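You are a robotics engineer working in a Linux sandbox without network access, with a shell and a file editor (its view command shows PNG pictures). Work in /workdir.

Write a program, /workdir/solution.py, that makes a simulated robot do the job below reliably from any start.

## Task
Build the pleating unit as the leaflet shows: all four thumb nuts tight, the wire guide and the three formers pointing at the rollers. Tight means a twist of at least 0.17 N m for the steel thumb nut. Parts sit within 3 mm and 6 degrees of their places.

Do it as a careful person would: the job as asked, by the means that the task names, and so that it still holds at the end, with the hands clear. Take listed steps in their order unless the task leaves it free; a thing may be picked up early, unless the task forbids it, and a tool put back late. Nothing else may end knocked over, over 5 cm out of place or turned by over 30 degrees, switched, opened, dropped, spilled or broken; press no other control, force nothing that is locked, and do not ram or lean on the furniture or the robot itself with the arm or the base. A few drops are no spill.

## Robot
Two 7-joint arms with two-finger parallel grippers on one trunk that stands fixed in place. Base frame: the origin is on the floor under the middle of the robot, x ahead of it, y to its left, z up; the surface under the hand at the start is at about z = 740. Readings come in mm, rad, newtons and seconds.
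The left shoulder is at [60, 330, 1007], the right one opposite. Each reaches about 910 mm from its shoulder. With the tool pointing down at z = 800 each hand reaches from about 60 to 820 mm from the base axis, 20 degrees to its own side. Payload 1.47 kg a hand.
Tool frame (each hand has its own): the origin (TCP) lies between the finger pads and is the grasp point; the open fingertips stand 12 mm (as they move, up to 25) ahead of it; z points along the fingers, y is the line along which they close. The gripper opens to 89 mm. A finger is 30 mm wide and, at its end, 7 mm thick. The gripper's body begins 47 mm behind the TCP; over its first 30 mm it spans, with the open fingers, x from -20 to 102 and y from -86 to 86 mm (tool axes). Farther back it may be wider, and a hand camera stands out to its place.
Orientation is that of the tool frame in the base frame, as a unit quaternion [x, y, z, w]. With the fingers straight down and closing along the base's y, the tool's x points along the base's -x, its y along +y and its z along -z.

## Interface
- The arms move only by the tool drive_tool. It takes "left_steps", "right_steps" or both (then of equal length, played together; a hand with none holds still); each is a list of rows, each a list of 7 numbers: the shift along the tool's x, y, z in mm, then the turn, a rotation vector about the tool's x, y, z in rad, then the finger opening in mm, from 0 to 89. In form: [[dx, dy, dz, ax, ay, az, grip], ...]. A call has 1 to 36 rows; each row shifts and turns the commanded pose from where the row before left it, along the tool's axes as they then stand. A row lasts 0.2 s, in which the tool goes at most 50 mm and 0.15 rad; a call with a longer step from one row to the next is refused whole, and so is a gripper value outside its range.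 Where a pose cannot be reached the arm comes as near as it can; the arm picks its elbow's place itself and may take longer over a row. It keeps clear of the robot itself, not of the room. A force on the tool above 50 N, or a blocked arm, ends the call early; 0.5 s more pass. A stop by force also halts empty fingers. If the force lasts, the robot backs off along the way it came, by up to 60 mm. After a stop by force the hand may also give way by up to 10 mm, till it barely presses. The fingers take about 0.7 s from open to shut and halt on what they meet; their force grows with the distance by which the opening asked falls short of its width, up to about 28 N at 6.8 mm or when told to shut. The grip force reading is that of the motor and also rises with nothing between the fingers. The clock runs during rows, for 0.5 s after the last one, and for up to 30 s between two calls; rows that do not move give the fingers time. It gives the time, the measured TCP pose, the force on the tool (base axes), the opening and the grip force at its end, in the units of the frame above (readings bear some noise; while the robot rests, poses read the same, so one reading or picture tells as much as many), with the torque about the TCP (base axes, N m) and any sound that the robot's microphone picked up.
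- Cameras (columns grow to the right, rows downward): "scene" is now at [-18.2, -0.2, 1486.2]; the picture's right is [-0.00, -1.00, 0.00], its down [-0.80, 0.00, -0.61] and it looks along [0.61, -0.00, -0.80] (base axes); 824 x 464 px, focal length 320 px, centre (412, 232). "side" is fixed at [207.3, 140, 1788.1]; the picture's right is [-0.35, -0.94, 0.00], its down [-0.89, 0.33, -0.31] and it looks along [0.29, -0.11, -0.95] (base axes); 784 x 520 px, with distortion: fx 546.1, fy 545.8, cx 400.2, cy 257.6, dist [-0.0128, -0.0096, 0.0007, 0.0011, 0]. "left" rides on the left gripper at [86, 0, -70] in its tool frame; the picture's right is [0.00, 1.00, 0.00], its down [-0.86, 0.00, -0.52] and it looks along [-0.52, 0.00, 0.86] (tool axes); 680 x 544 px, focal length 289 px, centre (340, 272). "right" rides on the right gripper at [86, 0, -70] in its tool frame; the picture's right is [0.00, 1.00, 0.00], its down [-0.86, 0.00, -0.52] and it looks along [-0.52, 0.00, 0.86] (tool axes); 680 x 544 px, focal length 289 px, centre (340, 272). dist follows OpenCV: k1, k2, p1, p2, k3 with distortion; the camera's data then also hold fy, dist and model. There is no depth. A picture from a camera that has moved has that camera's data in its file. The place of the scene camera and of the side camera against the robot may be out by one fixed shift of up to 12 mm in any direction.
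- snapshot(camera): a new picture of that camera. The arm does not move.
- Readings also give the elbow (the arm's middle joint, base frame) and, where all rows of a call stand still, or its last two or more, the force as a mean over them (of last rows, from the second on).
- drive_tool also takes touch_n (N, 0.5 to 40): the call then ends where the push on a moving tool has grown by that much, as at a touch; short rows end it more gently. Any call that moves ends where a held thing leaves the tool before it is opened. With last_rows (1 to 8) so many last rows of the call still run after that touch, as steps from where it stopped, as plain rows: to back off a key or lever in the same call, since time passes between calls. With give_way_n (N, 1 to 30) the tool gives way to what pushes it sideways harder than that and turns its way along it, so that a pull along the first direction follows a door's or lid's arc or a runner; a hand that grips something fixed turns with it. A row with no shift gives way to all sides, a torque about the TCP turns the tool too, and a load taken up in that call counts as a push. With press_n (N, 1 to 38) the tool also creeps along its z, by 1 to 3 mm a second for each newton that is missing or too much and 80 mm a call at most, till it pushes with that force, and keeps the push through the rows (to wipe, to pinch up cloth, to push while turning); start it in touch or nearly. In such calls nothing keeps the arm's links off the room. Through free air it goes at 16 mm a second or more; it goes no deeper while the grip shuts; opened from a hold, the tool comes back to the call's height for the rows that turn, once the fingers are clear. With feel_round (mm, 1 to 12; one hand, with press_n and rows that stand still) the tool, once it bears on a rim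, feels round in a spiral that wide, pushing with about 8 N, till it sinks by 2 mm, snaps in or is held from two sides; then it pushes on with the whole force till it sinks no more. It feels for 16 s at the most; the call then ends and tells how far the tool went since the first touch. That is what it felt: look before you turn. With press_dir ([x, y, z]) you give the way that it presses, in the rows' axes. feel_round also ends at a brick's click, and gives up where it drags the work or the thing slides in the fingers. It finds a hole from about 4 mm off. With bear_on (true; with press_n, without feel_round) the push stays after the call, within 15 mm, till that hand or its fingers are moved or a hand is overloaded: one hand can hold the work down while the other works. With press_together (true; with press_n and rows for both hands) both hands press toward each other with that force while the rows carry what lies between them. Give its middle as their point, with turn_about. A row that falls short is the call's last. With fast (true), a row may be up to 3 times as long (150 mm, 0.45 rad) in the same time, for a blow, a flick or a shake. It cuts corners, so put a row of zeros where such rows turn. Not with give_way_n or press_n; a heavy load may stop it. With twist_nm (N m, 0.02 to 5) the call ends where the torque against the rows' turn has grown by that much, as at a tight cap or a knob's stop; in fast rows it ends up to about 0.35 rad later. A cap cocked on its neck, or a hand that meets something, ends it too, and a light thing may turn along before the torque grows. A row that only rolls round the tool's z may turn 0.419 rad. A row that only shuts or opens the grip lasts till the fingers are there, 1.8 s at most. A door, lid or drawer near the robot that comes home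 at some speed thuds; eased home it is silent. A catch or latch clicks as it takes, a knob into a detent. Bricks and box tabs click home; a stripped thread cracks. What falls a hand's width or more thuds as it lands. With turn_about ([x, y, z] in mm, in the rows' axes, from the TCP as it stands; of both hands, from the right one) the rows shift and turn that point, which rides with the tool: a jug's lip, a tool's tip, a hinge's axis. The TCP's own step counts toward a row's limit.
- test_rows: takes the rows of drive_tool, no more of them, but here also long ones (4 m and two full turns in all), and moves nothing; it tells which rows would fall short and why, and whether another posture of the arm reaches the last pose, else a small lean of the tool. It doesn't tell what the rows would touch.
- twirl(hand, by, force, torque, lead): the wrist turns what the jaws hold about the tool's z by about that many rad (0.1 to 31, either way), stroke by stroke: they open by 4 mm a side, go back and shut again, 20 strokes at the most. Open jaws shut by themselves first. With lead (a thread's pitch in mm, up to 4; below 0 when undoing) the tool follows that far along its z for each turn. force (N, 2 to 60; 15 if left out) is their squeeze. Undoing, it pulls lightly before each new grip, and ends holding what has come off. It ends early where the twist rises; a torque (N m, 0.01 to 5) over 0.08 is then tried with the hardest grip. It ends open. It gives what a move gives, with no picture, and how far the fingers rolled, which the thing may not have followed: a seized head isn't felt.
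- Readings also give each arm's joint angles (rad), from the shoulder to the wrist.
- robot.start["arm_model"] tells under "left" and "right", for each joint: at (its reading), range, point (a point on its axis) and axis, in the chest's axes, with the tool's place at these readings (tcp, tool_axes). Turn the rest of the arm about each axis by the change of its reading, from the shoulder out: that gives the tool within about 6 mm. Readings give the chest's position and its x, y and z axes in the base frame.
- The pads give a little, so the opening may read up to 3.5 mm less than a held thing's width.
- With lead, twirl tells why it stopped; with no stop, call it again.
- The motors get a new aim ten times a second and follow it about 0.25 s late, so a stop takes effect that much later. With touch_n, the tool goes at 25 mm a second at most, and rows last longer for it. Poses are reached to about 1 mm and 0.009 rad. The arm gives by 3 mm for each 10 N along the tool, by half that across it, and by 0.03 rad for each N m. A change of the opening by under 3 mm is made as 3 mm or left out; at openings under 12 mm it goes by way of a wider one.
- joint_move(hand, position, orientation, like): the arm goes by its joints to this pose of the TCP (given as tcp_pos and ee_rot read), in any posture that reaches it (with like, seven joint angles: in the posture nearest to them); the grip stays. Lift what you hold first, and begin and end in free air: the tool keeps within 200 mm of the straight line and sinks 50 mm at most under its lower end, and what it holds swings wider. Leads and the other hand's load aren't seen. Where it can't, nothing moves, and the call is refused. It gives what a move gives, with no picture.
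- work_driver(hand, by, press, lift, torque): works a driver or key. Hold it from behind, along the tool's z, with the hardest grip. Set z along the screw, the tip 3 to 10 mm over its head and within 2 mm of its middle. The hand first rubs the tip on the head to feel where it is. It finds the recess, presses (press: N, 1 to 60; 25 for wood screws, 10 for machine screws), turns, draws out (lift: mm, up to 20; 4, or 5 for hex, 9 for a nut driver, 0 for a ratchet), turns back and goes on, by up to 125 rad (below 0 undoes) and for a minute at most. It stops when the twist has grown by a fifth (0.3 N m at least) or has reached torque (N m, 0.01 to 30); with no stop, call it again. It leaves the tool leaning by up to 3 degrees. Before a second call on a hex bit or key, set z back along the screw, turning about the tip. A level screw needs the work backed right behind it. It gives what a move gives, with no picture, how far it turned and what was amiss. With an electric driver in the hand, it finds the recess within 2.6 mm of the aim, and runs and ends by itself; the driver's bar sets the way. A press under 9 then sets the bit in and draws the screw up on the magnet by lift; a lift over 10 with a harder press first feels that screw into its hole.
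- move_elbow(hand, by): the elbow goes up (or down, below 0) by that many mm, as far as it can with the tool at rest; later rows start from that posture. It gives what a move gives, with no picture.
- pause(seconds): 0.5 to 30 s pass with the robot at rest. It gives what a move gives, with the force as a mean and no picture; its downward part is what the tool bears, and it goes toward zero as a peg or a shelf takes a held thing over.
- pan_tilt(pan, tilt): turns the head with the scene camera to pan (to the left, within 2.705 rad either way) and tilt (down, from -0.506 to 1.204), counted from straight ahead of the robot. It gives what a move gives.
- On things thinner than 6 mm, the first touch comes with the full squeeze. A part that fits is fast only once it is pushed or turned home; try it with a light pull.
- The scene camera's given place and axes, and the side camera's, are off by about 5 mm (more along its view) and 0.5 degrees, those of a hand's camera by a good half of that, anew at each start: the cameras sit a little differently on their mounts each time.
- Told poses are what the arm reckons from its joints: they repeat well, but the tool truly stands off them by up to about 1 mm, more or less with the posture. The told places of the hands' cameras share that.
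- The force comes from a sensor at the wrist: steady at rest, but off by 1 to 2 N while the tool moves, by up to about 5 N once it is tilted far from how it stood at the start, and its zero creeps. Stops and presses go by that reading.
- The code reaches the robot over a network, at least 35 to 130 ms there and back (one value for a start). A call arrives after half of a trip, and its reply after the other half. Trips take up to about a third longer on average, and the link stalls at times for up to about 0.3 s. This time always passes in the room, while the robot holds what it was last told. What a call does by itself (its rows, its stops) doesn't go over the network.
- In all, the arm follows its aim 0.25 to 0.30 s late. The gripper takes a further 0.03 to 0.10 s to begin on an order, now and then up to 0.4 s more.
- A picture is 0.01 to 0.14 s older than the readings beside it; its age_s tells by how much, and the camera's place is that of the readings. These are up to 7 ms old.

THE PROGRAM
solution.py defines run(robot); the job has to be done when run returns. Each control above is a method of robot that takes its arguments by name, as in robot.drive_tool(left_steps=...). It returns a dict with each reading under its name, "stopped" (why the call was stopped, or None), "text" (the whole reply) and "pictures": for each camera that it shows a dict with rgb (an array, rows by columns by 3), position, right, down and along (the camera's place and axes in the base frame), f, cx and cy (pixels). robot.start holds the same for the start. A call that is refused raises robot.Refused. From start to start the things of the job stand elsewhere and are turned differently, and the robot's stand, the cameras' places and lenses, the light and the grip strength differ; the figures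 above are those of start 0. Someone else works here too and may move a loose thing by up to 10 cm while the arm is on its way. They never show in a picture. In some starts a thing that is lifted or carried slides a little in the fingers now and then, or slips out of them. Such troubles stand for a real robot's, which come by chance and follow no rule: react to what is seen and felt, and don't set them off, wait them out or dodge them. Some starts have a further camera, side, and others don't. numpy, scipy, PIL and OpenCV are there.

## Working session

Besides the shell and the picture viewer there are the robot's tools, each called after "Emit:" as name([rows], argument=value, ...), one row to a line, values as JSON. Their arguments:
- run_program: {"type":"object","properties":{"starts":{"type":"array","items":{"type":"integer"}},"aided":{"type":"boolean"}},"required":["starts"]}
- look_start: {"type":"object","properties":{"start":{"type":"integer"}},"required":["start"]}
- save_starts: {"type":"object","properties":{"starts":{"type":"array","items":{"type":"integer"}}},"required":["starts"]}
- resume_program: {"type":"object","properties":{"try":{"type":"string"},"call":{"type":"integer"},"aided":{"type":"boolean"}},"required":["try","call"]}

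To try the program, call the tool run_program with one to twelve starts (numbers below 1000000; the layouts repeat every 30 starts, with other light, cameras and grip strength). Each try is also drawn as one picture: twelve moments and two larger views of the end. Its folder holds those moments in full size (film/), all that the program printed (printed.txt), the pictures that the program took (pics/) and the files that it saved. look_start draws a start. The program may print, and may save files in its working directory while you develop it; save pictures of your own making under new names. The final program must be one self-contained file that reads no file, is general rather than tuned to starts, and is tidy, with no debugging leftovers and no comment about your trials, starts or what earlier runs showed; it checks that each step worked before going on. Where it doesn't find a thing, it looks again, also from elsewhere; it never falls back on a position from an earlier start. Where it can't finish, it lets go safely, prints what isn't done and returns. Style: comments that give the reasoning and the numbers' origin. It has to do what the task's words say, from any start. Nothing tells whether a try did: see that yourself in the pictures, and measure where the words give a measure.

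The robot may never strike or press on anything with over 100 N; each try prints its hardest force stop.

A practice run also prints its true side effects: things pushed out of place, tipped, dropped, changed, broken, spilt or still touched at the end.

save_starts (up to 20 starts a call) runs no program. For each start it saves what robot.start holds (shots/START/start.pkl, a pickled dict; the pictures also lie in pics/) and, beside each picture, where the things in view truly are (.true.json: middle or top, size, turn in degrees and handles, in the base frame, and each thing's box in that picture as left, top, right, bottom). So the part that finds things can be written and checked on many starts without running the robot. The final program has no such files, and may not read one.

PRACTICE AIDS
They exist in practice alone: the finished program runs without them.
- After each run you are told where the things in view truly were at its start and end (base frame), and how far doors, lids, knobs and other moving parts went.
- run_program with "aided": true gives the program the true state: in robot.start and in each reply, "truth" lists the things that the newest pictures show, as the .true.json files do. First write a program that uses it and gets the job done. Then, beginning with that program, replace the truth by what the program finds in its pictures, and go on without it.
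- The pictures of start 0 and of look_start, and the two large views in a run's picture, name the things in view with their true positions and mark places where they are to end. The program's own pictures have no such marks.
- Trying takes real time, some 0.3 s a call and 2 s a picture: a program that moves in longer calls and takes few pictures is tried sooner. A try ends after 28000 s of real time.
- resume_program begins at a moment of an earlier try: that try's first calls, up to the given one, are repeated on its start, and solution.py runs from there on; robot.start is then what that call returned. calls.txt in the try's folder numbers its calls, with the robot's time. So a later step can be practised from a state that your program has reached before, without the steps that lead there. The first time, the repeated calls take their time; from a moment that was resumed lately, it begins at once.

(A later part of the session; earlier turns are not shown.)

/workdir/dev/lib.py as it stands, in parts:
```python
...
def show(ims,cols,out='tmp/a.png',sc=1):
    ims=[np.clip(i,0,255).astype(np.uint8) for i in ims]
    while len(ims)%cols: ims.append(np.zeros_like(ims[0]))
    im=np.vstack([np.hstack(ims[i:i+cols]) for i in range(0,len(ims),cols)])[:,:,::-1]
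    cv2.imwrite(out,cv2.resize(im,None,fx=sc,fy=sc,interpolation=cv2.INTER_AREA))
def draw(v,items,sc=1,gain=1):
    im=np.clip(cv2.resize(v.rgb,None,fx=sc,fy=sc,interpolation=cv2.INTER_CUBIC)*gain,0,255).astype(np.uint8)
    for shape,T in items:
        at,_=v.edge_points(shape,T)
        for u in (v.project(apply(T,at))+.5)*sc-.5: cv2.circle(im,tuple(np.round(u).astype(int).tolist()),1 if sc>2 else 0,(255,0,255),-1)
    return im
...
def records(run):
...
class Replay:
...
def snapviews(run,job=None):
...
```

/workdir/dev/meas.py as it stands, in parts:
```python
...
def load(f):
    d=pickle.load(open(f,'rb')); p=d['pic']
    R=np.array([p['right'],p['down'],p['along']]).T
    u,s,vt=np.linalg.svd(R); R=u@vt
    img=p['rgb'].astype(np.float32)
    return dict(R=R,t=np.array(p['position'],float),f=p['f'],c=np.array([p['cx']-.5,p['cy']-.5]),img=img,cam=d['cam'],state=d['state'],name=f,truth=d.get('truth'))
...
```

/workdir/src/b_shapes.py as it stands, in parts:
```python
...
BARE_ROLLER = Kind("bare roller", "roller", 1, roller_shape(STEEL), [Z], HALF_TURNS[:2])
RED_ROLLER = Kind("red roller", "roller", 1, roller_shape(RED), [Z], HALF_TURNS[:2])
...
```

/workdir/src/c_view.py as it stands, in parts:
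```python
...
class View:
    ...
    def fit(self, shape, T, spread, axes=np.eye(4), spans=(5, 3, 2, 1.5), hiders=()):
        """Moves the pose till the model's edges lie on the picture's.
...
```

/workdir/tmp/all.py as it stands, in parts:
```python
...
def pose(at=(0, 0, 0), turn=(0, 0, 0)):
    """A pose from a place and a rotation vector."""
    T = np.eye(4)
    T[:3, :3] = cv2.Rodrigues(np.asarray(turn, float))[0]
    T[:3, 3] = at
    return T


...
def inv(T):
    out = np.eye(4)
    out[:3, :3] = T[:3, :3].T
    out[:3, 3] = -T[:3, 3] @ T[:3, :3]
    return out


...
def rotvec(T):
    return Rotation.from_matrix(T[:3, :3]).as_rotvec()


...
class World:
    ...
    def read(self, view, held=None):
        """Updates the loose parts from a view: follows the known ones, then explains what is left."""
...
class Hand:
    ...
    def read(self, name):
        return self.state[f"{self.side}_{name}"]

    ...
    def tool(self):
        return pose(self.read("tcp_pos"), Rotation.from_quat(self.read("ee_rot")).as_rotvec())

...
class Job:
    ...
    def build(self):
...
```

```bash
cd /workdir; cut -c1-420 runs/010_start3/log.txt | grep -v "^  " | head -150
```

```text
[19 t=39] calibrated right [2.17 0.69 1.73] [ 5.42 -2.95  0.93] [601.48 150.45] 0.38 0.11
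[28 t=59] calibrated left [-0.96  0.58 -2.22] [ 7.11  0.79 -4.14] [602.35 149.59] 0.09 0.18
[28 t=59] plate [601.92 150.02] leaflet [766.94  55.06] rack [712.75 463.89] n 15
[28 t=59] PLAN gold saddle [ 628. -292.  751.] rest 0 right w 16.0 open 34.0 lean 0.0 G [ 0.   0.  23.1] cost 0.86 -> right gold saddle drop 8
[34 t=86] gripped gold saddle 16.0 16.0 [0.37 0.06 0.3 ] [0.5, 0.2, -0.1]
[37 t=91] measure [0.54 0.28] -1.8 0.87 hold [0.09 0.18 0.01] [ 0.1   5.2  -0.01] 0.94
[38 t=93] settled [ 0.13 -0.26 91.69] [  0.08 -11.2   -0.57]
[39 t=95] entered 0.0 -5.51 [-0.1, 0.2, -1.8]
[40 t=99] down 0.0 12.99 [-0.2, 0.3, -1.9]
[41 t=100] home 0.0 8.39 [-0.1, 0.2, -1.6]
[43 t=103] PLAN gold saddle [594. 380. 751.] rest 0 left w 16.0 open 34.0 lean 0.0 G [ 0.   0.  23.1] cost 1.01 -> left gold saddle drop 8
[49 t=121] gripped gold saddle 16.0 16.0 [-0.19 -0.57 -0.1 ] [-0.4, -0.3, 1.3]
[52 t=126] measure [0.34 0.22] 0.45 0.76 hold [ 0.48 -0.21  0.17] [ 0.08  6.49 -0.77] 0.9
[55 t=131] settled [-0.17 -0.08 92.33] [  2.08 -10.49   2.21]
[56 t=134] entered 0.0 -7.07 [-0.1, -0.1, -1.5]
[57 t=137] down 0.0 13.73 [-0.1, -0.4, -1.8]
[58 t=139] home 0.0 7.33 [0.1, -0.2, -1.3]
[60 t=142] PLAN bare roller [679. 456. 764.] rest 0 left w 32.0 open 50.0 lean 0.0 G [ 0.   0.  13.7] cost 0.6 -> bare roller drop 0
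[65 t=151] gripped bare roller 31.6 32.0 [ 0.55 -0.91 -0.1 ] [0.1, -0.1, 0.3]
[68 t=156] measure [0.5 0.1] 0.18 0.85 hold [-0.19 -0.27 -0.14] [-0.01  4.16 -1.53] 0.55
[69 t=158] settled [ 0.02 -0.09 75.03] [-4.16  0.01 -1.57]
[70 t=161] entered 0.0 -5.57 [0.1, -0.2, -4.1]
[71 t=164] down 0.0 5.13 [0.2, -0.3, -4.0]
[72 t=167] home 3.53 0.53 [0.3, -0.6, -2.1]
[74 t=169] PLAN black saddle [368.  29. 756.] rest 0 left w 16.0 open 34.0 lean 0.0 G [ 0.   0.  23.1] cost 0.0 -> left black saddle drop 0
[79 t=178] gripped black saddle 16.0 16.0 [-0.18 -0.14  0.2 ] [0.2, -0.5, 0.5]
[82 t=183] measure [0.57 0.28] -0.24 0.9 hold [ 0.   -0.19 -0.12] [-0.27  4.01  0.24] 0.91
[85 t=188] settled [-0.25 -0.32 69.32] [-2.28 -4.01 -4.09]
[86 t=191] entered 0.0 -6.08 [-0.1, -0.2, -0.1]
[87 t=193] down 0.0 4.42 [-0.1, -0.2, -0.5]
[88 t=196] home 0.0 0.62 [-0.1, 0.1, 4.4]
[90 t=198] PLAN black saddle [493. 445. 756.] rest 0 left w 16.0 open 34.0 lean 0.0 G [ 0.   0.  23.1] cost 0.17 -> right black saddle drop 0
[95 t=207] gripped black saddle 16.0 16.0 [ 0.17  0.8  -0.7 ] [-0.1, -0.4, 0.6]
[98 t=212] measure [ 0.55 -0.  ] -0.71 0.79 hold [ 0.43 -0.27  0.43] [-0.15  4.38 -0.64] 0.93
[99 t=214] settled [ 0.17 -0.2  69.57] [-0.14 -6.38  7.25]
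[100 t=217] entered 0.0 -5.73 [-0.1, -0.3, -0.2]
[101 t=220] down 0.0 4.57 [0.2, 0.2, -0.2]
[102 t=222] home 3.97 0.97 [0.0, 0.0, 0.7]
[104 t=224] PLAN red roller [746. 471. 764.] rest 0 left w 32.0 open 50.0 lean 0.0 G [ 0.   0.  13.7] cost 0.6 -> red roller drop 0
[109 t=234] gripped red roller 31.6 32.0 [ 0.58 -0.09 -0.6 ] [0.6, 0.1, 0.3]
[112 t=239] measure [0.21 0.18] 0.46 0.87 hold [ 0.02 -0.2   0.04] [ 0.   -2.06 -0.95] 0.58
[114 t=242] settled [-0.2   0.15 42.46] [ 3.48 -4.24  3.23]
[115 t=245] entered 0.0 -5.74 [0.0, -0.3, -2.8]
[116 t=247] down 0.0 5.87 [1.0, -0.4, -0.5]
[117 t=249] home 7.27 4.27 [0.2, -0.4, -0.8]
[119 t=251] PLAN blue saddle [432. -78. 748.] rest 0 left w 16.0 open 34.0 lean 0.0 G [ 0.   0.  20.1] cost 0.71 -> left blue saddle drop 6
[124 t=260] gripped blue saddle 16.0 16.0 [ 0.82  1.05 -0.8 ] [-0.1, 0.0, 0.3]
[127 t=266] measure [0.23 0.41] 0.65 0.87 hold [ 0.82 -0.21  0.08] [-0.01 -4.98 -0.74] 0.82
[128 t=267] settled [ 0.17  0.09 37.82] [-4.01  4.98 -0.02]
[129 t=270] entered 0.0 -5.68 [0.2, -0.1, -0.1]
[130 t=272] down 0.0 10.72 [-0.1, -0.2, -0.2]
[131 t=273] home 3.82 9.82 [0.5, -0.3, -0.4]
[133 t=276] PLAN blue saddle [441. 231. 748.] rest 0 right w 16.0 open 34.0 lean 0.0 G [ 0.   0.  20.1] cost 0.73 -> right blue saddle drop 6
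[139 t=290] gripped blue saddle 16.0 16.0 [0.21 1.11 0.3 ] [-0.3, 0.6, 0.0]
[142 t=296] measure [0.46 0.3 ] -1.06 0.94 hold [-0.06  0.21 -0.45] [-0.1  -9.73  1.37] 0.87
[148 t=306] settled [ 0.65  0.11 38.55] [ 1.94  1.73 -6.67]
[149 t=309] entered 0.0 -6.95 [-0.4, 0.8, -0.2]
[150 t=311] down 0.0 11.25 [-0.5, 0.6, -0.2]
[151 t=313] home 0.0 6.25 [-0.1, 0.6, -0.2]
[153 t=315] PLAN thumb nut [ 497. -211.  747.] rest 0 right w 24.0 open 42.0 lean 0.0 G [ 0.   0.  21.1] cost 0.37 -> near right thumb nut drop 0
[158 t=328] gripped thumb nut 23.0 24.0 [-0.93  0.73  0.2 ] [-0.5, 0.6, 0.4]
[161 t=332] measure [ 0.09 -0.13] -0.36 0.76 hold [0.16 0.18 0.08] [-0.    2.59  0.  ] 0.81
[163 t=336] settled [ 0.28 -0.01 21.82] [ 3.99 -6.59 -4.03]
[164 t=339] nut down 0.0 -7.98 [-0.4, 0.7, 0.0]
[165 t=398] twirl 5.02 None tcp_pos: [610.8, 38.6, 856.1]
right_ee_rot: [-0.415, 0.91, -0.005, -0.003]
right_wrist_force: [-0.3, 0.2, 0.0]
right_mean force: [-0.23, 0.23, 0.05]
right_torque: [-0.02, -0.04, 0.03]
right_opening: 35.5
right_gripper_force: 0.0
right_joint angles: [0.789, 0.813, -0.311, 1.206, 0.236, 1.164, 2.761]
right_elbow: [246.0, -166.0, 1172.0]
chest position: [0.0, 0.2, 1007.0]
chest axes: [[1.0, 0.0, 0.0], [0.0, 1.0, 0.0], [0.0, 0.0, 1.0]]
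head pan, tilt: [0.182, 0.937]
fingers rolled: 17.977
strokes: 7
[166 t=467] twirl 1.22 None ht_tcp_pos: [611.5, 39.0, 852.3]
right_ee_rot: [-0.414, 0.91, 0.002, -0.004]
right_wrist_force: [-0.4, 0.0, 0.3]
right_mean force: [-0.46, 0.21, 0.15]
right_torque: [0.02, -0.08, 0.01]
right_opening: 35.5
right_gripper_force: 0.1
right_joint angles: [0.798, 0.822, -0.332, 1.208, 0.269, 1.161, 2.744]
right_elbow: [246.0, -163.8, 1170.1]
chest position: [0.0, 0.2, 1007.0]
chest axes: [[1.0, 0.0, 0.0], [0.0, 1.0, 0.0], [0.0, 0.0, 1.0]]
head pan, tilt: [0.182, 0.937]
fingers rolled: 18.85
strokes: 7
[167 t=502] STOP twirl the twist at the wrist rose to the torque asked for
[167 t=502] twirl 0.52 the twist at the wrist rose to the torque asked for 5, -0.005, 0.002]
right_wrist_force: [-0.4, 0.7, 0.2]
right_mean force: [-0.4, 0.53, 0.15]
right_torque: [-0.08, -0.05, 0.03]
right_opening: 35.5
right_gripper_force: 0.1
right_joint angles: [0.62, 0.798, -0.047, 1.213, 0.044, 1.143, 1.25]
right_elbow: [261.9, -188.9, 1174.0]
chest position: [0.0, 0.2, 1007.0]
chest axes: [[1.0, 0.0, 0.0], [0.0, 1.0, 0.0], [0.0, 0.0, 1.0]]
head pan, tilt: [0.182, 0.937]
fingers rolled: 4.695
strokes: 4
stopped: the twist at the wrist rose to the torque asked for
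[168 t=503] PLAN thumb nut [522. -48. 747.] rest 0 right w 24.0 open 42.0 lean 0.0 G [ 0.   0.  21.1] cost 0.37 -> far right thumb nut drop 0
[173 t=516] gripped thumb nut 23.8 24.0 [0.11 0.08 0.  ] [-0.2, 0.3, -0.2]
[176 t=521] measure [0.39 0.03] -2.26 0.91 hold [0.21 0.07 0.09] [ 0.07 -1.77  0.  ] 0.73
[178 t=524] settled [-0.21  0.07 21.51] [0.07 1.77 3.88]
[179 t=528] nut down 0.01 -8.99 [-0.5, 0.6, -0.4]
[180 t=588] twirl 6.71 None tcp_pos: [663.4, 38.9, 858.4]
right_ee_rot: [-0.417, 0.909, -0.001, 0.002]
right_wrist_force: [-0.3, 0.6, 0.3]
right_mean force: [-0.44, 0.56, -0.21]
right_torque: [-0.07, -0.04, 0.03]
right_opening: 35.5
right_gripper_force: 0.0
right_joint angles: [0.668, 1.058, -0.298, 0.763, 0.264, 1.346, 2.74]
right_elbow: [288.8, -169.0, 1107.1]
chest position: [0.0, 0.2, 1007.0]
chest axes: [[1.0, 0.0, 0.0], [0.0, 1.0, 0.0], [0.0, 0.0, 1.0]]
head pan, tilt: [0.182, 0.937]
fingers rolled: 17.977
strokes: 7
[181 t=656] twirl 3.72 None p_pos: [663.4, 39.7, 855.4]
right_ee_rot: [-0.416, 0.909, -0.005, -0.006]
right_wrist_force: [-0.1, 0.5, 0.0]
right_mean force: [-0.45, -0.03, -0.32]
right_torque: [-0.05, -0.01, 0.04]
right_opening: 35.5
right_gripper_force: 0.1
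right_joint angles: [0.658, 1.098, -0.291, 0.691, 0.255, 1.388, 2.754]
right_elbow: [294.1, -168.0, 1095.9]
chest position: [0.0, 0.2, 1007.0]
chest axes: [[1.0, 0.0, 0.0], [0.0, 1.0, 0.0], [0.0, 0.0, 1.0]]
head pan, tilt: [0.182, 0.937]
fingers rolled: 18.85
strokes: 7
[182 t=716] STOP twirl the twist at the wrist rose to the torque asked for
[182 t=716] twirl 3.22 the twist at the wrist rose to the torque asked for  -0.001, 0.006]
right_wrist_force: [-0.5, 0.1, 0.1]
right_mean force: [-0.53, 0.17, 0.02]
right_torque: [0.0, -0.08, 0.04]
right_opening: 35.9
right_gripper_force: 0.1
right_joint angles: [0.565, 1.075, -0.044, 0.712, 0.031, 1.365, 1.066]
right_elbow: [299.9, -179.9, 1100.0]
chest position: [0.0, 0.2, 1007.0]
```

View /workdir/runs/010_start3/film.png

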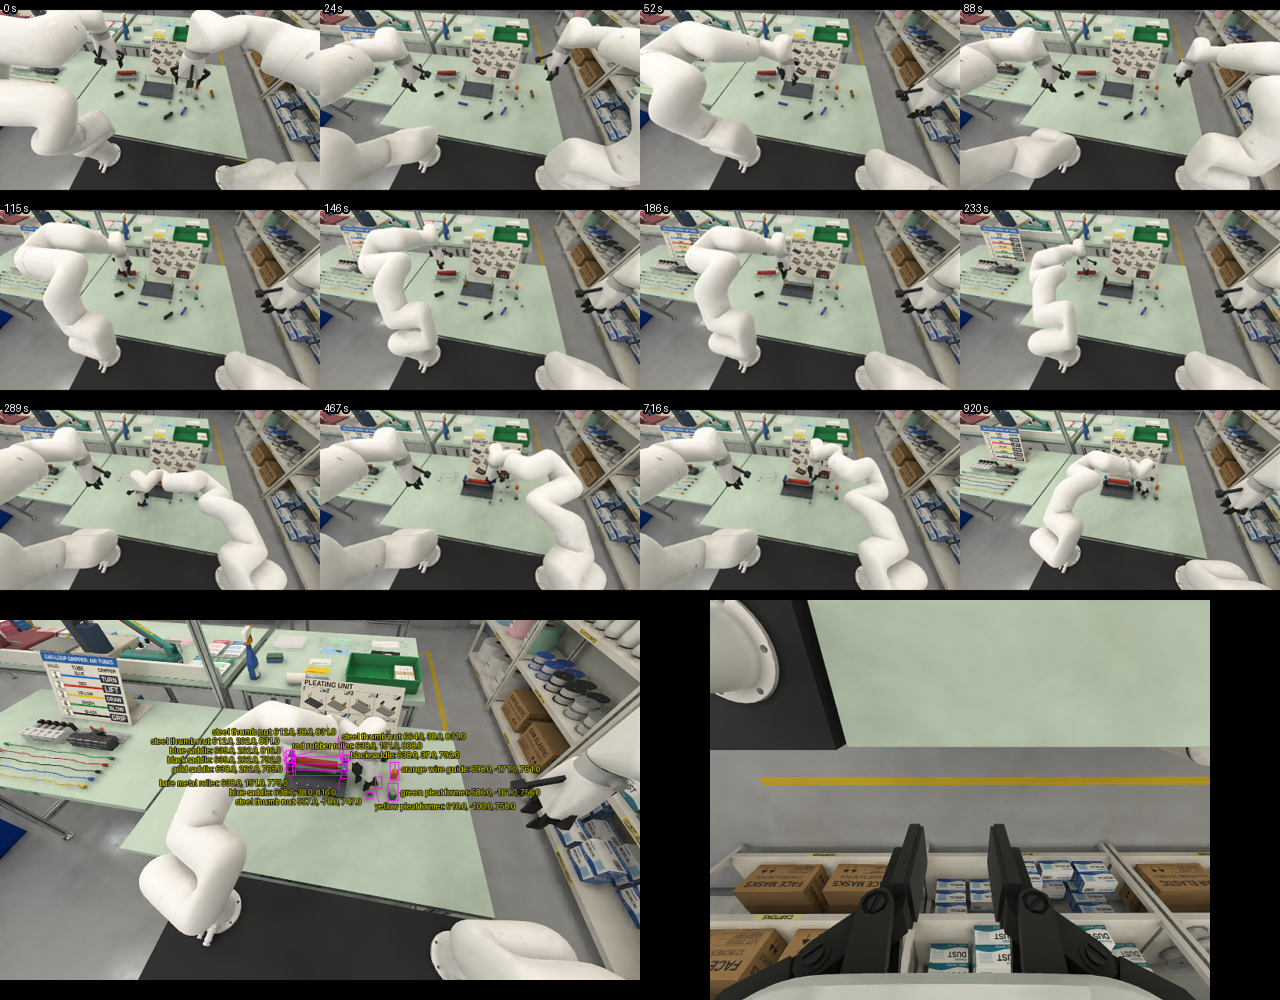

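```bash
cd /workdir; grep "^\[1[89]\|^\[2" runs/010_start3/log.txt | cut -c1-200; grep -i "rolled\|strokes" runs/010_start3/log.txt | tail -6
cat > tmp/r1.py <<'E'
exec(open('dev/lib.py').read())
s,rec=records('010_start3')
for n,(nm,k,r) in enumerate(rec,1):
    if nm=='twirl' or n>198:
        print(n,nm,r.get('time'),[ (np.array(t['centre']).tolist(),t['yaw']) for t in r.get('truth') or [] if 'nut' in t['name']], r.get('left_tcp_pos'))
print([k for k in rec[166][2]])
for n in (72,116,117,131):
    r=rec[n-1][2]; print(n,r['stopped'],r['left_torque'],r['left_wrist_force'],r['left_tcp_pos'],[(t['name'],t['centre'],t['yaw'],t['tilt']) for t in r.get('truth') or [] if 'roller' in t['name']])
E
python tmp/r1.py
```

```text
[19 t=39] calibrated right [2.17 0.69 1.73] [ 5.42 -2.95  0.93] [601.48 150.45] 0.38 0.11
[28 t=59] calibrated left [-0.96  0.58 -2.22] [ 7.11  0.79 -4.14] [602.35 149.59] 0.09 0.18
[28 t=59] plate [601.92 150.02] leaflet [766.94  55.06] rack [712.75 463.89] n 15
[28 t=59] PLAN gold saddle [ 628. -292.  751.] rest 0 right w 16.0 open 34.0 lean 0.0 G [ 0.   0.  23.1] cost 0.86 -> right gold saddle drop 8
[180 t=588] twirl 6.71 None tcp_pos: [663.4, 38.9, 858.4]
[181 t=656] twirl 3.72 None p_pos: [663.4, 39.7, 855.4]
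[182 t=716] STOP twirl the twist at the wrist rose to the torque asked for
[182 t=716] twirl 3.22 the twist at the wrist rose to the torque asked for  -0.001, 0.006]
[183 t=717] PLAN thumb nut [486.  32. 747.] rest 0 left w 24.0 open 42.0 lean 0.0 G [ 0.   0.  21.1] cost 0.38 -> near left thumb nut drop 0
[189 t=734] gripped thumb nut 23.8 24.0 [-0.27 -0.4   0.2 ] [0.1, 0.0, 1.0]
[192 t=739] measure [-0.2   0.26] 1.29 0.74 hold [-0.24 -0.15 -0.12] [ 0.  -0.3  0. ] 0.75
[196 t=745] settled [-0.25 -0.06 21.72] [-2.   -1.7  -5.38]
[197 t=749] nut down 0.0 -7.78 [1.0, -0.4, 0.5]
[198 t=811] twirl 5.72 None cp_pos: [360.5, -440.7, 1010.2]
[199 t=870] twirl 3.32 None pos: [360.5, -440.7, 1010.2]
[200 t=905] STOP twirl it turns too hard, or the strokes slip, at about 0.29 N m
[200 t=905] twirl 3.32 it turns too hard, or the strokes slip, at about 0.29 N m .002]
[201 t=906] PLAN thumb nut [603. -43. 747.] rest 0 left w 24.0 open 42.0 lean 0.0 G [ 0.   0.  21.1] cost 0.4 -> far left thumb nut drop 0
[206 t=919] gripped thumb nut 0.0 24.0 [-0.01  0.    0.5 ] [0.1, -0.3, 0.6]
[207 t=920] Traceback (most recent call last):
[207 t=920] cpu 29.45
strokes: 6
[200 t=905] STOP twirl it turns too hard, or the strokes slip, at about 0.29 N m
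[200 t=905] twirl 3.32 it turns too hard, or the strokes slip, at about 0.29 N m .002]
fingers rolled: 5.585
strokes: 4
stopped: it turns too hard, or the strokes slip, at about 0.29 N m
165 twirl 398.2 [([487.0, 32.0, 747.0], 21.0), ([604.0, -43.0, 747.0], -54.0), ([523.0, -49.0, 747.0], 162.0), ([612.0, 38.0, 835.0], -146.0)] [359.5, 439.1, 1010.3]
166 twirl 467.4 [([487.0, 32.0, 747.0], 21.0), ([604.0, -43.0, 747.0], -54.0), ([523.0, -49.0, 747.0], 162.0), ([612.0, 38.0, 832.0], -146.0)] [359.5, 439.1, 1010.3]
167 twirl 502.1 [([487.0, 32.0, 747.0], 21.0), ([604.0, -43.0, 747.0], -54.0), ([523.0, -49.0, 747.0], 162.0), ([612.0, 38.0, 831.0], 158.0)] [359.5, 439.1, 1010.3]
180 twirl 587.9 [([487.0, 32.0, 747.0], 21.0), ([604.0, -43.0, 747.0], -54.0), ([664.0, 38.0, 835.0], -177.0), ([612.0, 38.0, 831.0], 158.0)] [359.5, 439.1, 1010.3]
181 twirl 656.4 [([487.0, 32.0, 747.0], 21.0), ([604.0, -43.0, 747.0], -54.0), ([664.0, 38.0, 832.0], -176.0), ([612.0, 38.0, 831.0], 158.0)] [359.5, 439.1, 1010.3]
182 twirl 716.1 [([487.0, 32.0, 747.0], 21.0), ([604.0, -43.0, 747.0], -54.0), ([664.0, 38.0, 831.0], 121.0), ([612.0, 38.0, 831.0], 158.0)] [359.5, 439.1, 1010.3]
198 twirl 811.0 [([612.0, 262.0, 836.0], 32.0), ([604.0, -43.0, 747.0], -54.0), ([664.0, 38.0, 831.0], 122.0), ([612.0, 38.0, 831.0], 158.0)] [612.6, 261.5, 856.9]
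199 twirl 870.4 [([612.0, 262.0, 832.0], -132.0), ([604.0, -43.0, 747.0], -54.0), ([664.0, 38.0, 831.0], 122.0), ([612.0, 38.0, 831.0], 159.0)] [612.1, 261.6, 854.5]
200 twirl 905.1 [([612.0, 262.0, 831.0], -89.0), ([604.0, -43.0, 747.0], -54.0), ([664.0, 38.0, 831.0], 122.0), ([612.0, 38.0, 831.0], 159.0)] [611.6, 261.5, 854.5]
201 drive_tool 906.4 [([612.0, 262.0, 831.0], -89.0), ([604.0, -43.0, 747.0], -54.0), ([664.0, 38.0, 831.0], 122.0), ([612.0, 38.0, 831.0], 159.0)] [610.9, 261.0, 900.3]
202 drive_tool 913.2 [([612.0, 262.0, 831.0], -89.0), ([604.0, -43.0, 747.0], -54.0), ([664.0, 38.0, 831.0], 122.0), ([612.0, 38.0, 831.0], 159.0)] [602.4, -42.8, 899.7]
203 snapshot None [([612.0, 262.0, 831.0], -89.0), ([604.0, -43.0, 747.0], -54.0), ([664.0, 38.0, 831.0], 122.0), ([612.0, 38.0, 831.0], 159.0)] None
204 drive_tool 914.8 [([612.0, 262.0, 831.0], -89.0), ([604.0, -43.0, 747.0], -54.0), ([664.0, 38.0, 831.0], 122.0), ([612.0, 38.0, 831.0], 159.0)] [603.8, -43.6, 816.0]
205 drive_tool 917.4 [([612.0, 262.0, 831.0], -89.0), ([557.0, -78.0, 747.0], -54.0), ([664.0, 38.0, 831.0], 122.0), ([612.0, 38.0, 831.0], 159.0)] [604.2, -43.8, 767.6]
206 drive_tool 918.6 [([612.0, 262.0, 831.0], -89.0), ([557.0, -78.0, 747.0], -54.0), ([664.0, 38.0, 831.0], 122.0), ([612.0, 38.0, 831.0], 159.0)] [604.2, -43.7, 767.6]
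207 drive_tool 919.9 [([612.0, 262.0, 831.0], -89.0), ([557.0, -78.0, 747.0], -54.0), ([664.0, 38.0, 831.0], 122.0), ([612.0, 38.0, 831.0], 159.0)] [604.2, -43.7, 767.6]
['stopped', 'text', 'time', 'left_tcp_pos', 'left_ee_rot', 'left_wrist_force', 'left_mean force', 'left_torque', 'left_opening', 'left_gripper_force', 'left_joint angles', 'left_elbow', 'right_tcp_pos', 'right_ee_rot', 'right_wrist_force', 'right_mean force', 'right_torque', 'right_opening', 'right_gripper_force', 'right_joint angles', 'right_elbow', 'chest position', 'chest axes', 'head pan, tilt', 'fingers rolled', 'strokes', 'truth', 'pictures']
72 stopped in row 9 (left hand): the force on the tool changed by as much as was asked; the commanded pose now lies on the row's line, as far along as the tool got [0.11, 0.01, 0.0] [0.3, -0.6, -2.1] [638.4, 148.8, 789.4] [('bare metal roller', [638.0, 151.0, 775.0], -90.0, 0), ('red rubber roller', [746.0, 471.0, 764.0], -78.0, 0)]
116 None [0.3, 0.03, -0.08] [1.0, -0.4, -0.5] [638.1, 148.8, 827.4] [('bare metal roller', [638.0, 151.0, 775.0], -90.0, 0), ('red rubber roller', [638.0, 152.0, 813.0], -90.0, 1)]
117 stopped in row 7 (left hand): the force on the tool changed by as much as was asked; the commanded pose now lies on the row's line, as far along as the tool got [0.21, 0.0, -0.01] [0.2, -0.4, -0.8] [638.0, 148.2, 825.8] [('bare metal roller', [638.0, 151.0, 775.0], -90.0, 0), ('red rubber roller', [638.0, 152.0, 812.0], -90.0, 2)]
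131 stopped in row 5 (left hand): the force on the tool changed by as much as was asked; the commanded pose now lies on the row's line, as far along as the tool got [0.03, 0.05, 0.0] [0.5, -0.3, -0.4] [639.6, 262.0, 846.3] [('bare metal roller', [638.0, 151.0, 775.0], -90.0, 0), ('red rubber roller', [638.0, 152.0, 808.0], -90.0, 1)]
```

```bash
cd /workdir; cat > tmp/r1.py <<'E'
exec(open('dev/lib.py').read())
s,rec=records('010_start3')
for n in list(range(62,75))+list(range(105,120))+[130,131,132,133]:
    nm,k,r=rec[n-1]; print(n,nm,r.get('left_torque'),r.get('left_tcp_pos'),r.get('left_ee_rot'),[(t['centre'],t['yaw'],t['tilt']) for t in r.get('truth') or [] if ('bare' if n<100 else 'red') in t['name']])
a=cv2.imread('runs/010_start3/fit112.jpg'); cv2.imwrite('tmp/a.png',a[:950])
E
python tmp/r1.py
```

```text
62 snapshot None None None [([680.0, 457.0, 764.0], -78.0, 0)]
63 drive_tool [0.02, -0.06, -0.01] [680.8, 454.9, 825.8] [0.779, -0.627, -0.002, 0.0] [([680.0, 457.0, 764.0], -78.0, 0)]
64 drive_tool [0.03, 0.0, -0.01] [681.1, 454.6, 777.7] [0.779, -0.627, -0.002, 0.0] [([680.0, 457.0, 764.0], -78.0, 0)]
65 drive_tool [0.0, -0.01, 0.0] [681.0, 454.6, 777.8] [0.779, -0.627, -0.002, 0.0] [([680.0, 457.0, 764.0], -78.0, 0)]
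66 drive_tool [-0.06, 0.0, -0.02] [680.0, 455.4, 906.0] [0.779, -0.627, -0.002, 0.0] [([679.0, 457.0, 892.0], -78.0, 0)]
67 drive_tool [-0.04, 0.0, -0.02] [636.9, 150.0, 872.1] [-0.706, 0.708, 0.0, 0.0] [([637.0, 152.0, 858.0], -90.0, 0)]
68 snapshot None None None [([637.0, 152.0, 858.0], -90.0, 0)]
69 drive_tool [-0.05, 0.02, -0.01] [638.1, 148.9, 863.9] [-0.706, 0.708, 0.0, 0.0] [([638.0, 151.0, 850.0], -90.0, 0)]
70 drive_tool [0.01, 0.01, -0.02] [638.3, 148.9, 854.0] [-0.706, 0.708, 0.0, 0.0] [([638.0, 151.0, 840.0], -90.0, 0)]
71 drive_tool [0.02, 0.02, -0.02] [638.4, 148.7, 794.0] [-0.706, 0.708, 0.0, 0.0] [([638.0, 151.0, 780.0], -90.0, 0)]
72 drive_tool [0.11, 0.01, 0.0] [638.4, 148.8, 789.4] [-0.706, 0.708, 0.0, 0.0] [([638.0, 151.0, 775.0], -90.0, 0)]
73 drive_tool [0.02, -0.01, -0.02] [638.5, 148.8, 789.5] [-0.706, 0.708, 0.0, 0.0] [([638.0, 151.0, 775.0], -90.0, 0)]
74 drive_tool [0.01, 0.04, -0.02] [638.1, 148.6, 900.0] [-0.706, 0.708, 0.0, 0.0] [([638.0, 151.0, 775.0], -90.0, 0)]
105 drive_tool [0.1, -0.03, -0.01] [747.2, 470.6, 899.3] [0.779, -0.627, -0.001, 0.0] [([746.0, 471.0, 764.0], -78.0, 0)]
106 snapshot None None None [([746.0, 471.0, 764.0], -78.0, 0)]
107 drive_tool [0.05, 0.01, -0.01] [748.0, 469.1, 825.5] [0.779, -0.627, -0.001, -0.001] [([746.0, 471.0, 764.0], -78.0, 0)]
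108 drive_tool [-0.01, -0.01, -0.01] [747.3, 468.2, 778.2] [0.779, -0.627, -0.001, -0.001] [([746.0, 471.0, 764.0], -78.0, 0)]
109 drive_tool [-0.1, 0.01, 0.05] [747.3, 468.6, 778.3] [0.779, -0.627, 0.002, 0.002] [([747.0, 471.0, 764.0], -78.0, 0)]
110 drive_tool [0.05, 0.02, -0.02] [747.2, 468.7, 903.9] [0.779, -0.627, 0.001, 0.003] [([746.0, 471.0, 890.0], -78.0, 0)]
111 drive_tool [0.0, -0.03, -0.01] [638.8, 149.2, 872.4] [0.707, -0.707, 0.001, -0.002] [([639.0, 152.0, 858.0], -90.0, 1)]
112 snapshot None None None [([639.0, 152.0, 858.0], -90.0, 1)]
113 drive_tool [0.06, -0.04, 0.0] [638.1, 149.0, 863.8] [0.708, -0.706, 0.001, -0.002] [([638.0, 152.0, 849.0], -90.0, 1)]
114 drive_tool [0.0, -0.01, -0.02] [637.6, 149.0, 864.0] [0.708, -0.706, 0.001, -0.002] [([637.0, 152.0, 850.0], -90.0, 1)]
115 drive_tool [0.03, -0.01, -0.01] [637.7, 149.3, 854.5] [0.708, -0.706, 0.001, -0.002] [([638.0, 152.0, 840.0], -90.0, 1)]
116 drive_tool [0.3, 0.03, -0.08] [638.1, 148.8, 827.4] [-0.707, 0.707, 0.002, 0.005] [([638.0, 152.0, 813.0], -90.0, 1)]
117 drive_tool [0.21, 0.0, -0.01] [638.0, 148.2, 825.8] [-0.706, 0.708, 0.001, 0.006] [([638.0, 152.0, 812.0], -90.0, 2)]
118 drive_tool [0.0, 0.01, -0.01] [638.2, 148.4, 825.9] [-0.706, 0.708, 0.0, 0.0] [([638.0, 152.0, 811.0], -90.0, 2)]
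119 drive_tool [0.0, 0.0, -0.01] [637.9, 149.7, 899.7] [-0.706, 0.708, 0.0, 0.0] [([638.0, 152.0, 811.0], -90.0, 2)]
130 drive_tool [0.02, -0.03, 0.0] [638.6, 262.2, 847.2] [1.0, 0.0, 0.0, 0.002] [([638.0, 152.0, 811.0], -90.0, 2)]
131 drive_tool [0.03, 0.05, 0.0] [639.6, 262.0, 846.3] [1.0, 0.0, 0.0, 0.002] [([638.0, 152.0, 808.0], -90.0, 1)]
132 drive_tool [0.01, -0.02, -0.01] [639.6, 262.0, 846.4] [1.0, 0.0, 0.0, 0.002] [([638.0, 152.0, 808.0], -90.0, 2)]
133 drive_tool [0.08, 0.05, -0.01] [639.1, 262.0, 900.1] [1.0, -0.001, 0.0, 0.002] [([638.0, 152.0, 808.0], -90.0, 2)]
```

View /workdir/runs/010_start3/fit112.jpg

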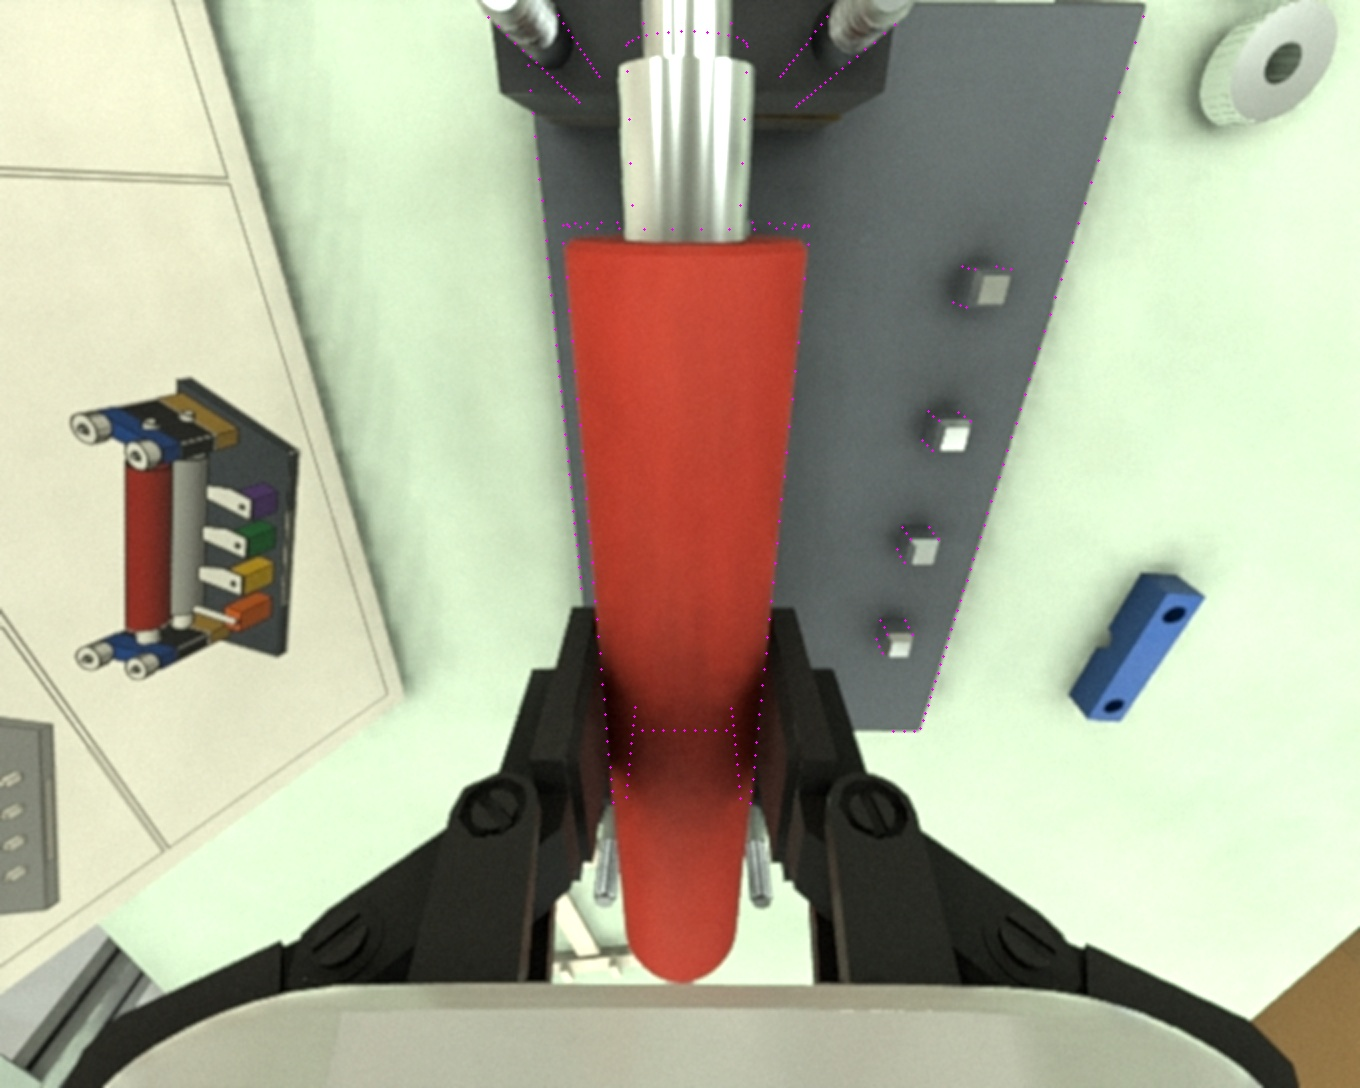

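```bash
cd /workdir; cat > tmp/r3.py <<'E'
exec(open('dev/lib.py').read())
_LOG=open('/dev/null','w')
R=Replay('010_start3',107); job=Job(R)
try: job.build()
except (Done,Trouble) as e: print(e)
for p in job.world.loose:
    if p.kind.family=='roller': print(p.T[:3,3],p.quality); T=p.T
H=[(h.side,h.mount,h.tint,h.plate) for h in job.hands]; pickle.dump(H,open('tmp/j10.pkl','wb'))
vs=snapviews('010_start3',job)
v=vs[106]()
im=draw(v,[(RED_ROLLER.shape,T)],3); cv2.imwrite('tmp/a.png',im[200:1400,700:1400,::-1])
for d in (-3,0,3):
    T2,s=v.fit(RED_ROLLER.shape,T@pose((d,0,0)),(5,5,0,0,0,.1),spans=(6,4,3,2,1.5)); print(T2[:3,3],s)
    T2,s=v.fit(RED_ROLLER.shape,T@pose((d,0,0)),(5,5,5,0,0,.1),spans=(6,4,3,2,1.5)); print('  ',T2[:3,3],s)
E
python tmp/r3.py 2>&1 | tail -40
```

```text
diverged at 69: drive_tool vs drive_tool
[745.8  471.13 764.  ] 0.8989893546957886
[747.08 469.05 764.  ] 0.7321428571428571
   [747.03 469.11 763.7 ] 0.71875
[746.47 471.29 764.  ] 0.7857142857142857
   [746.46 471.3  761.46] 0.8258928571428571
[746.48 471.32 764.  ] 0.7857142857142857
   [745.9  473.94 758.89] 0.6727272727272727
```

```bash
cd /workdir; cat > tmp/r3.py <<'E'
exec(open('dev/lib.py').read())
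H=pickle.load(open('tmp/j10.pkl','rb'))
class O: pass
job=O(); job.hands=[]
for s,m,t,p in H:
    h=O(); h.side,h.mount,h.tint,h.plate=s,m,t,p; job.hands.append(h)
vs=snapviews('010_start3',job)
ims=[]
for n,k,T in ((106,RED_ROLLER,pose((746.47,471.29,764),np.radians(-78)*Z)),(62,BARE_ROLLER,pose((680,457,764),np.radians(-78)*Z))):
    v=vs[n](); T,s=v.fit(k.shape,T,(5,5,0,0,0,.1),spans=(2,1.5)); print(T[:3,3],s)
    im=draw(v,[(k.shape,T)],3); ims.append(im[150:1400,820:1220])
for n,k in ((112,RED_ROLLER),(68,BARE_ROLLER)):
    v=vs[n](); T=v.tool@pose((-2.6 if n==112 else -2,0,13.9),(np.pi,0,0)); T,s=v.fit(k.shape,T,(1,.3,1,0,.02,.003),v.tool,spans=(3,2,1.5)); print((inv(v.tool)@T)[:3,3],rotvec(T),s)
    im=draw(v,[(k.shape,T)],3); ims.append(im[0:1250,820:1220])
show(ims,4)
E
python tmp/r3.py 2>&1 | tail -40
```

```text
[746.3  471.25 764.  ] 0.7633928571428571
[679.54 457.33 764.  ] 0.6339285714285714
[-2.63 -0.18 13.96] [ 0.01  0.01 -1.57] 0.7181818181818181
[-1.92 -0.25 13.35] [ 0.   -0.   -1.57] 0.6909090909090909
```

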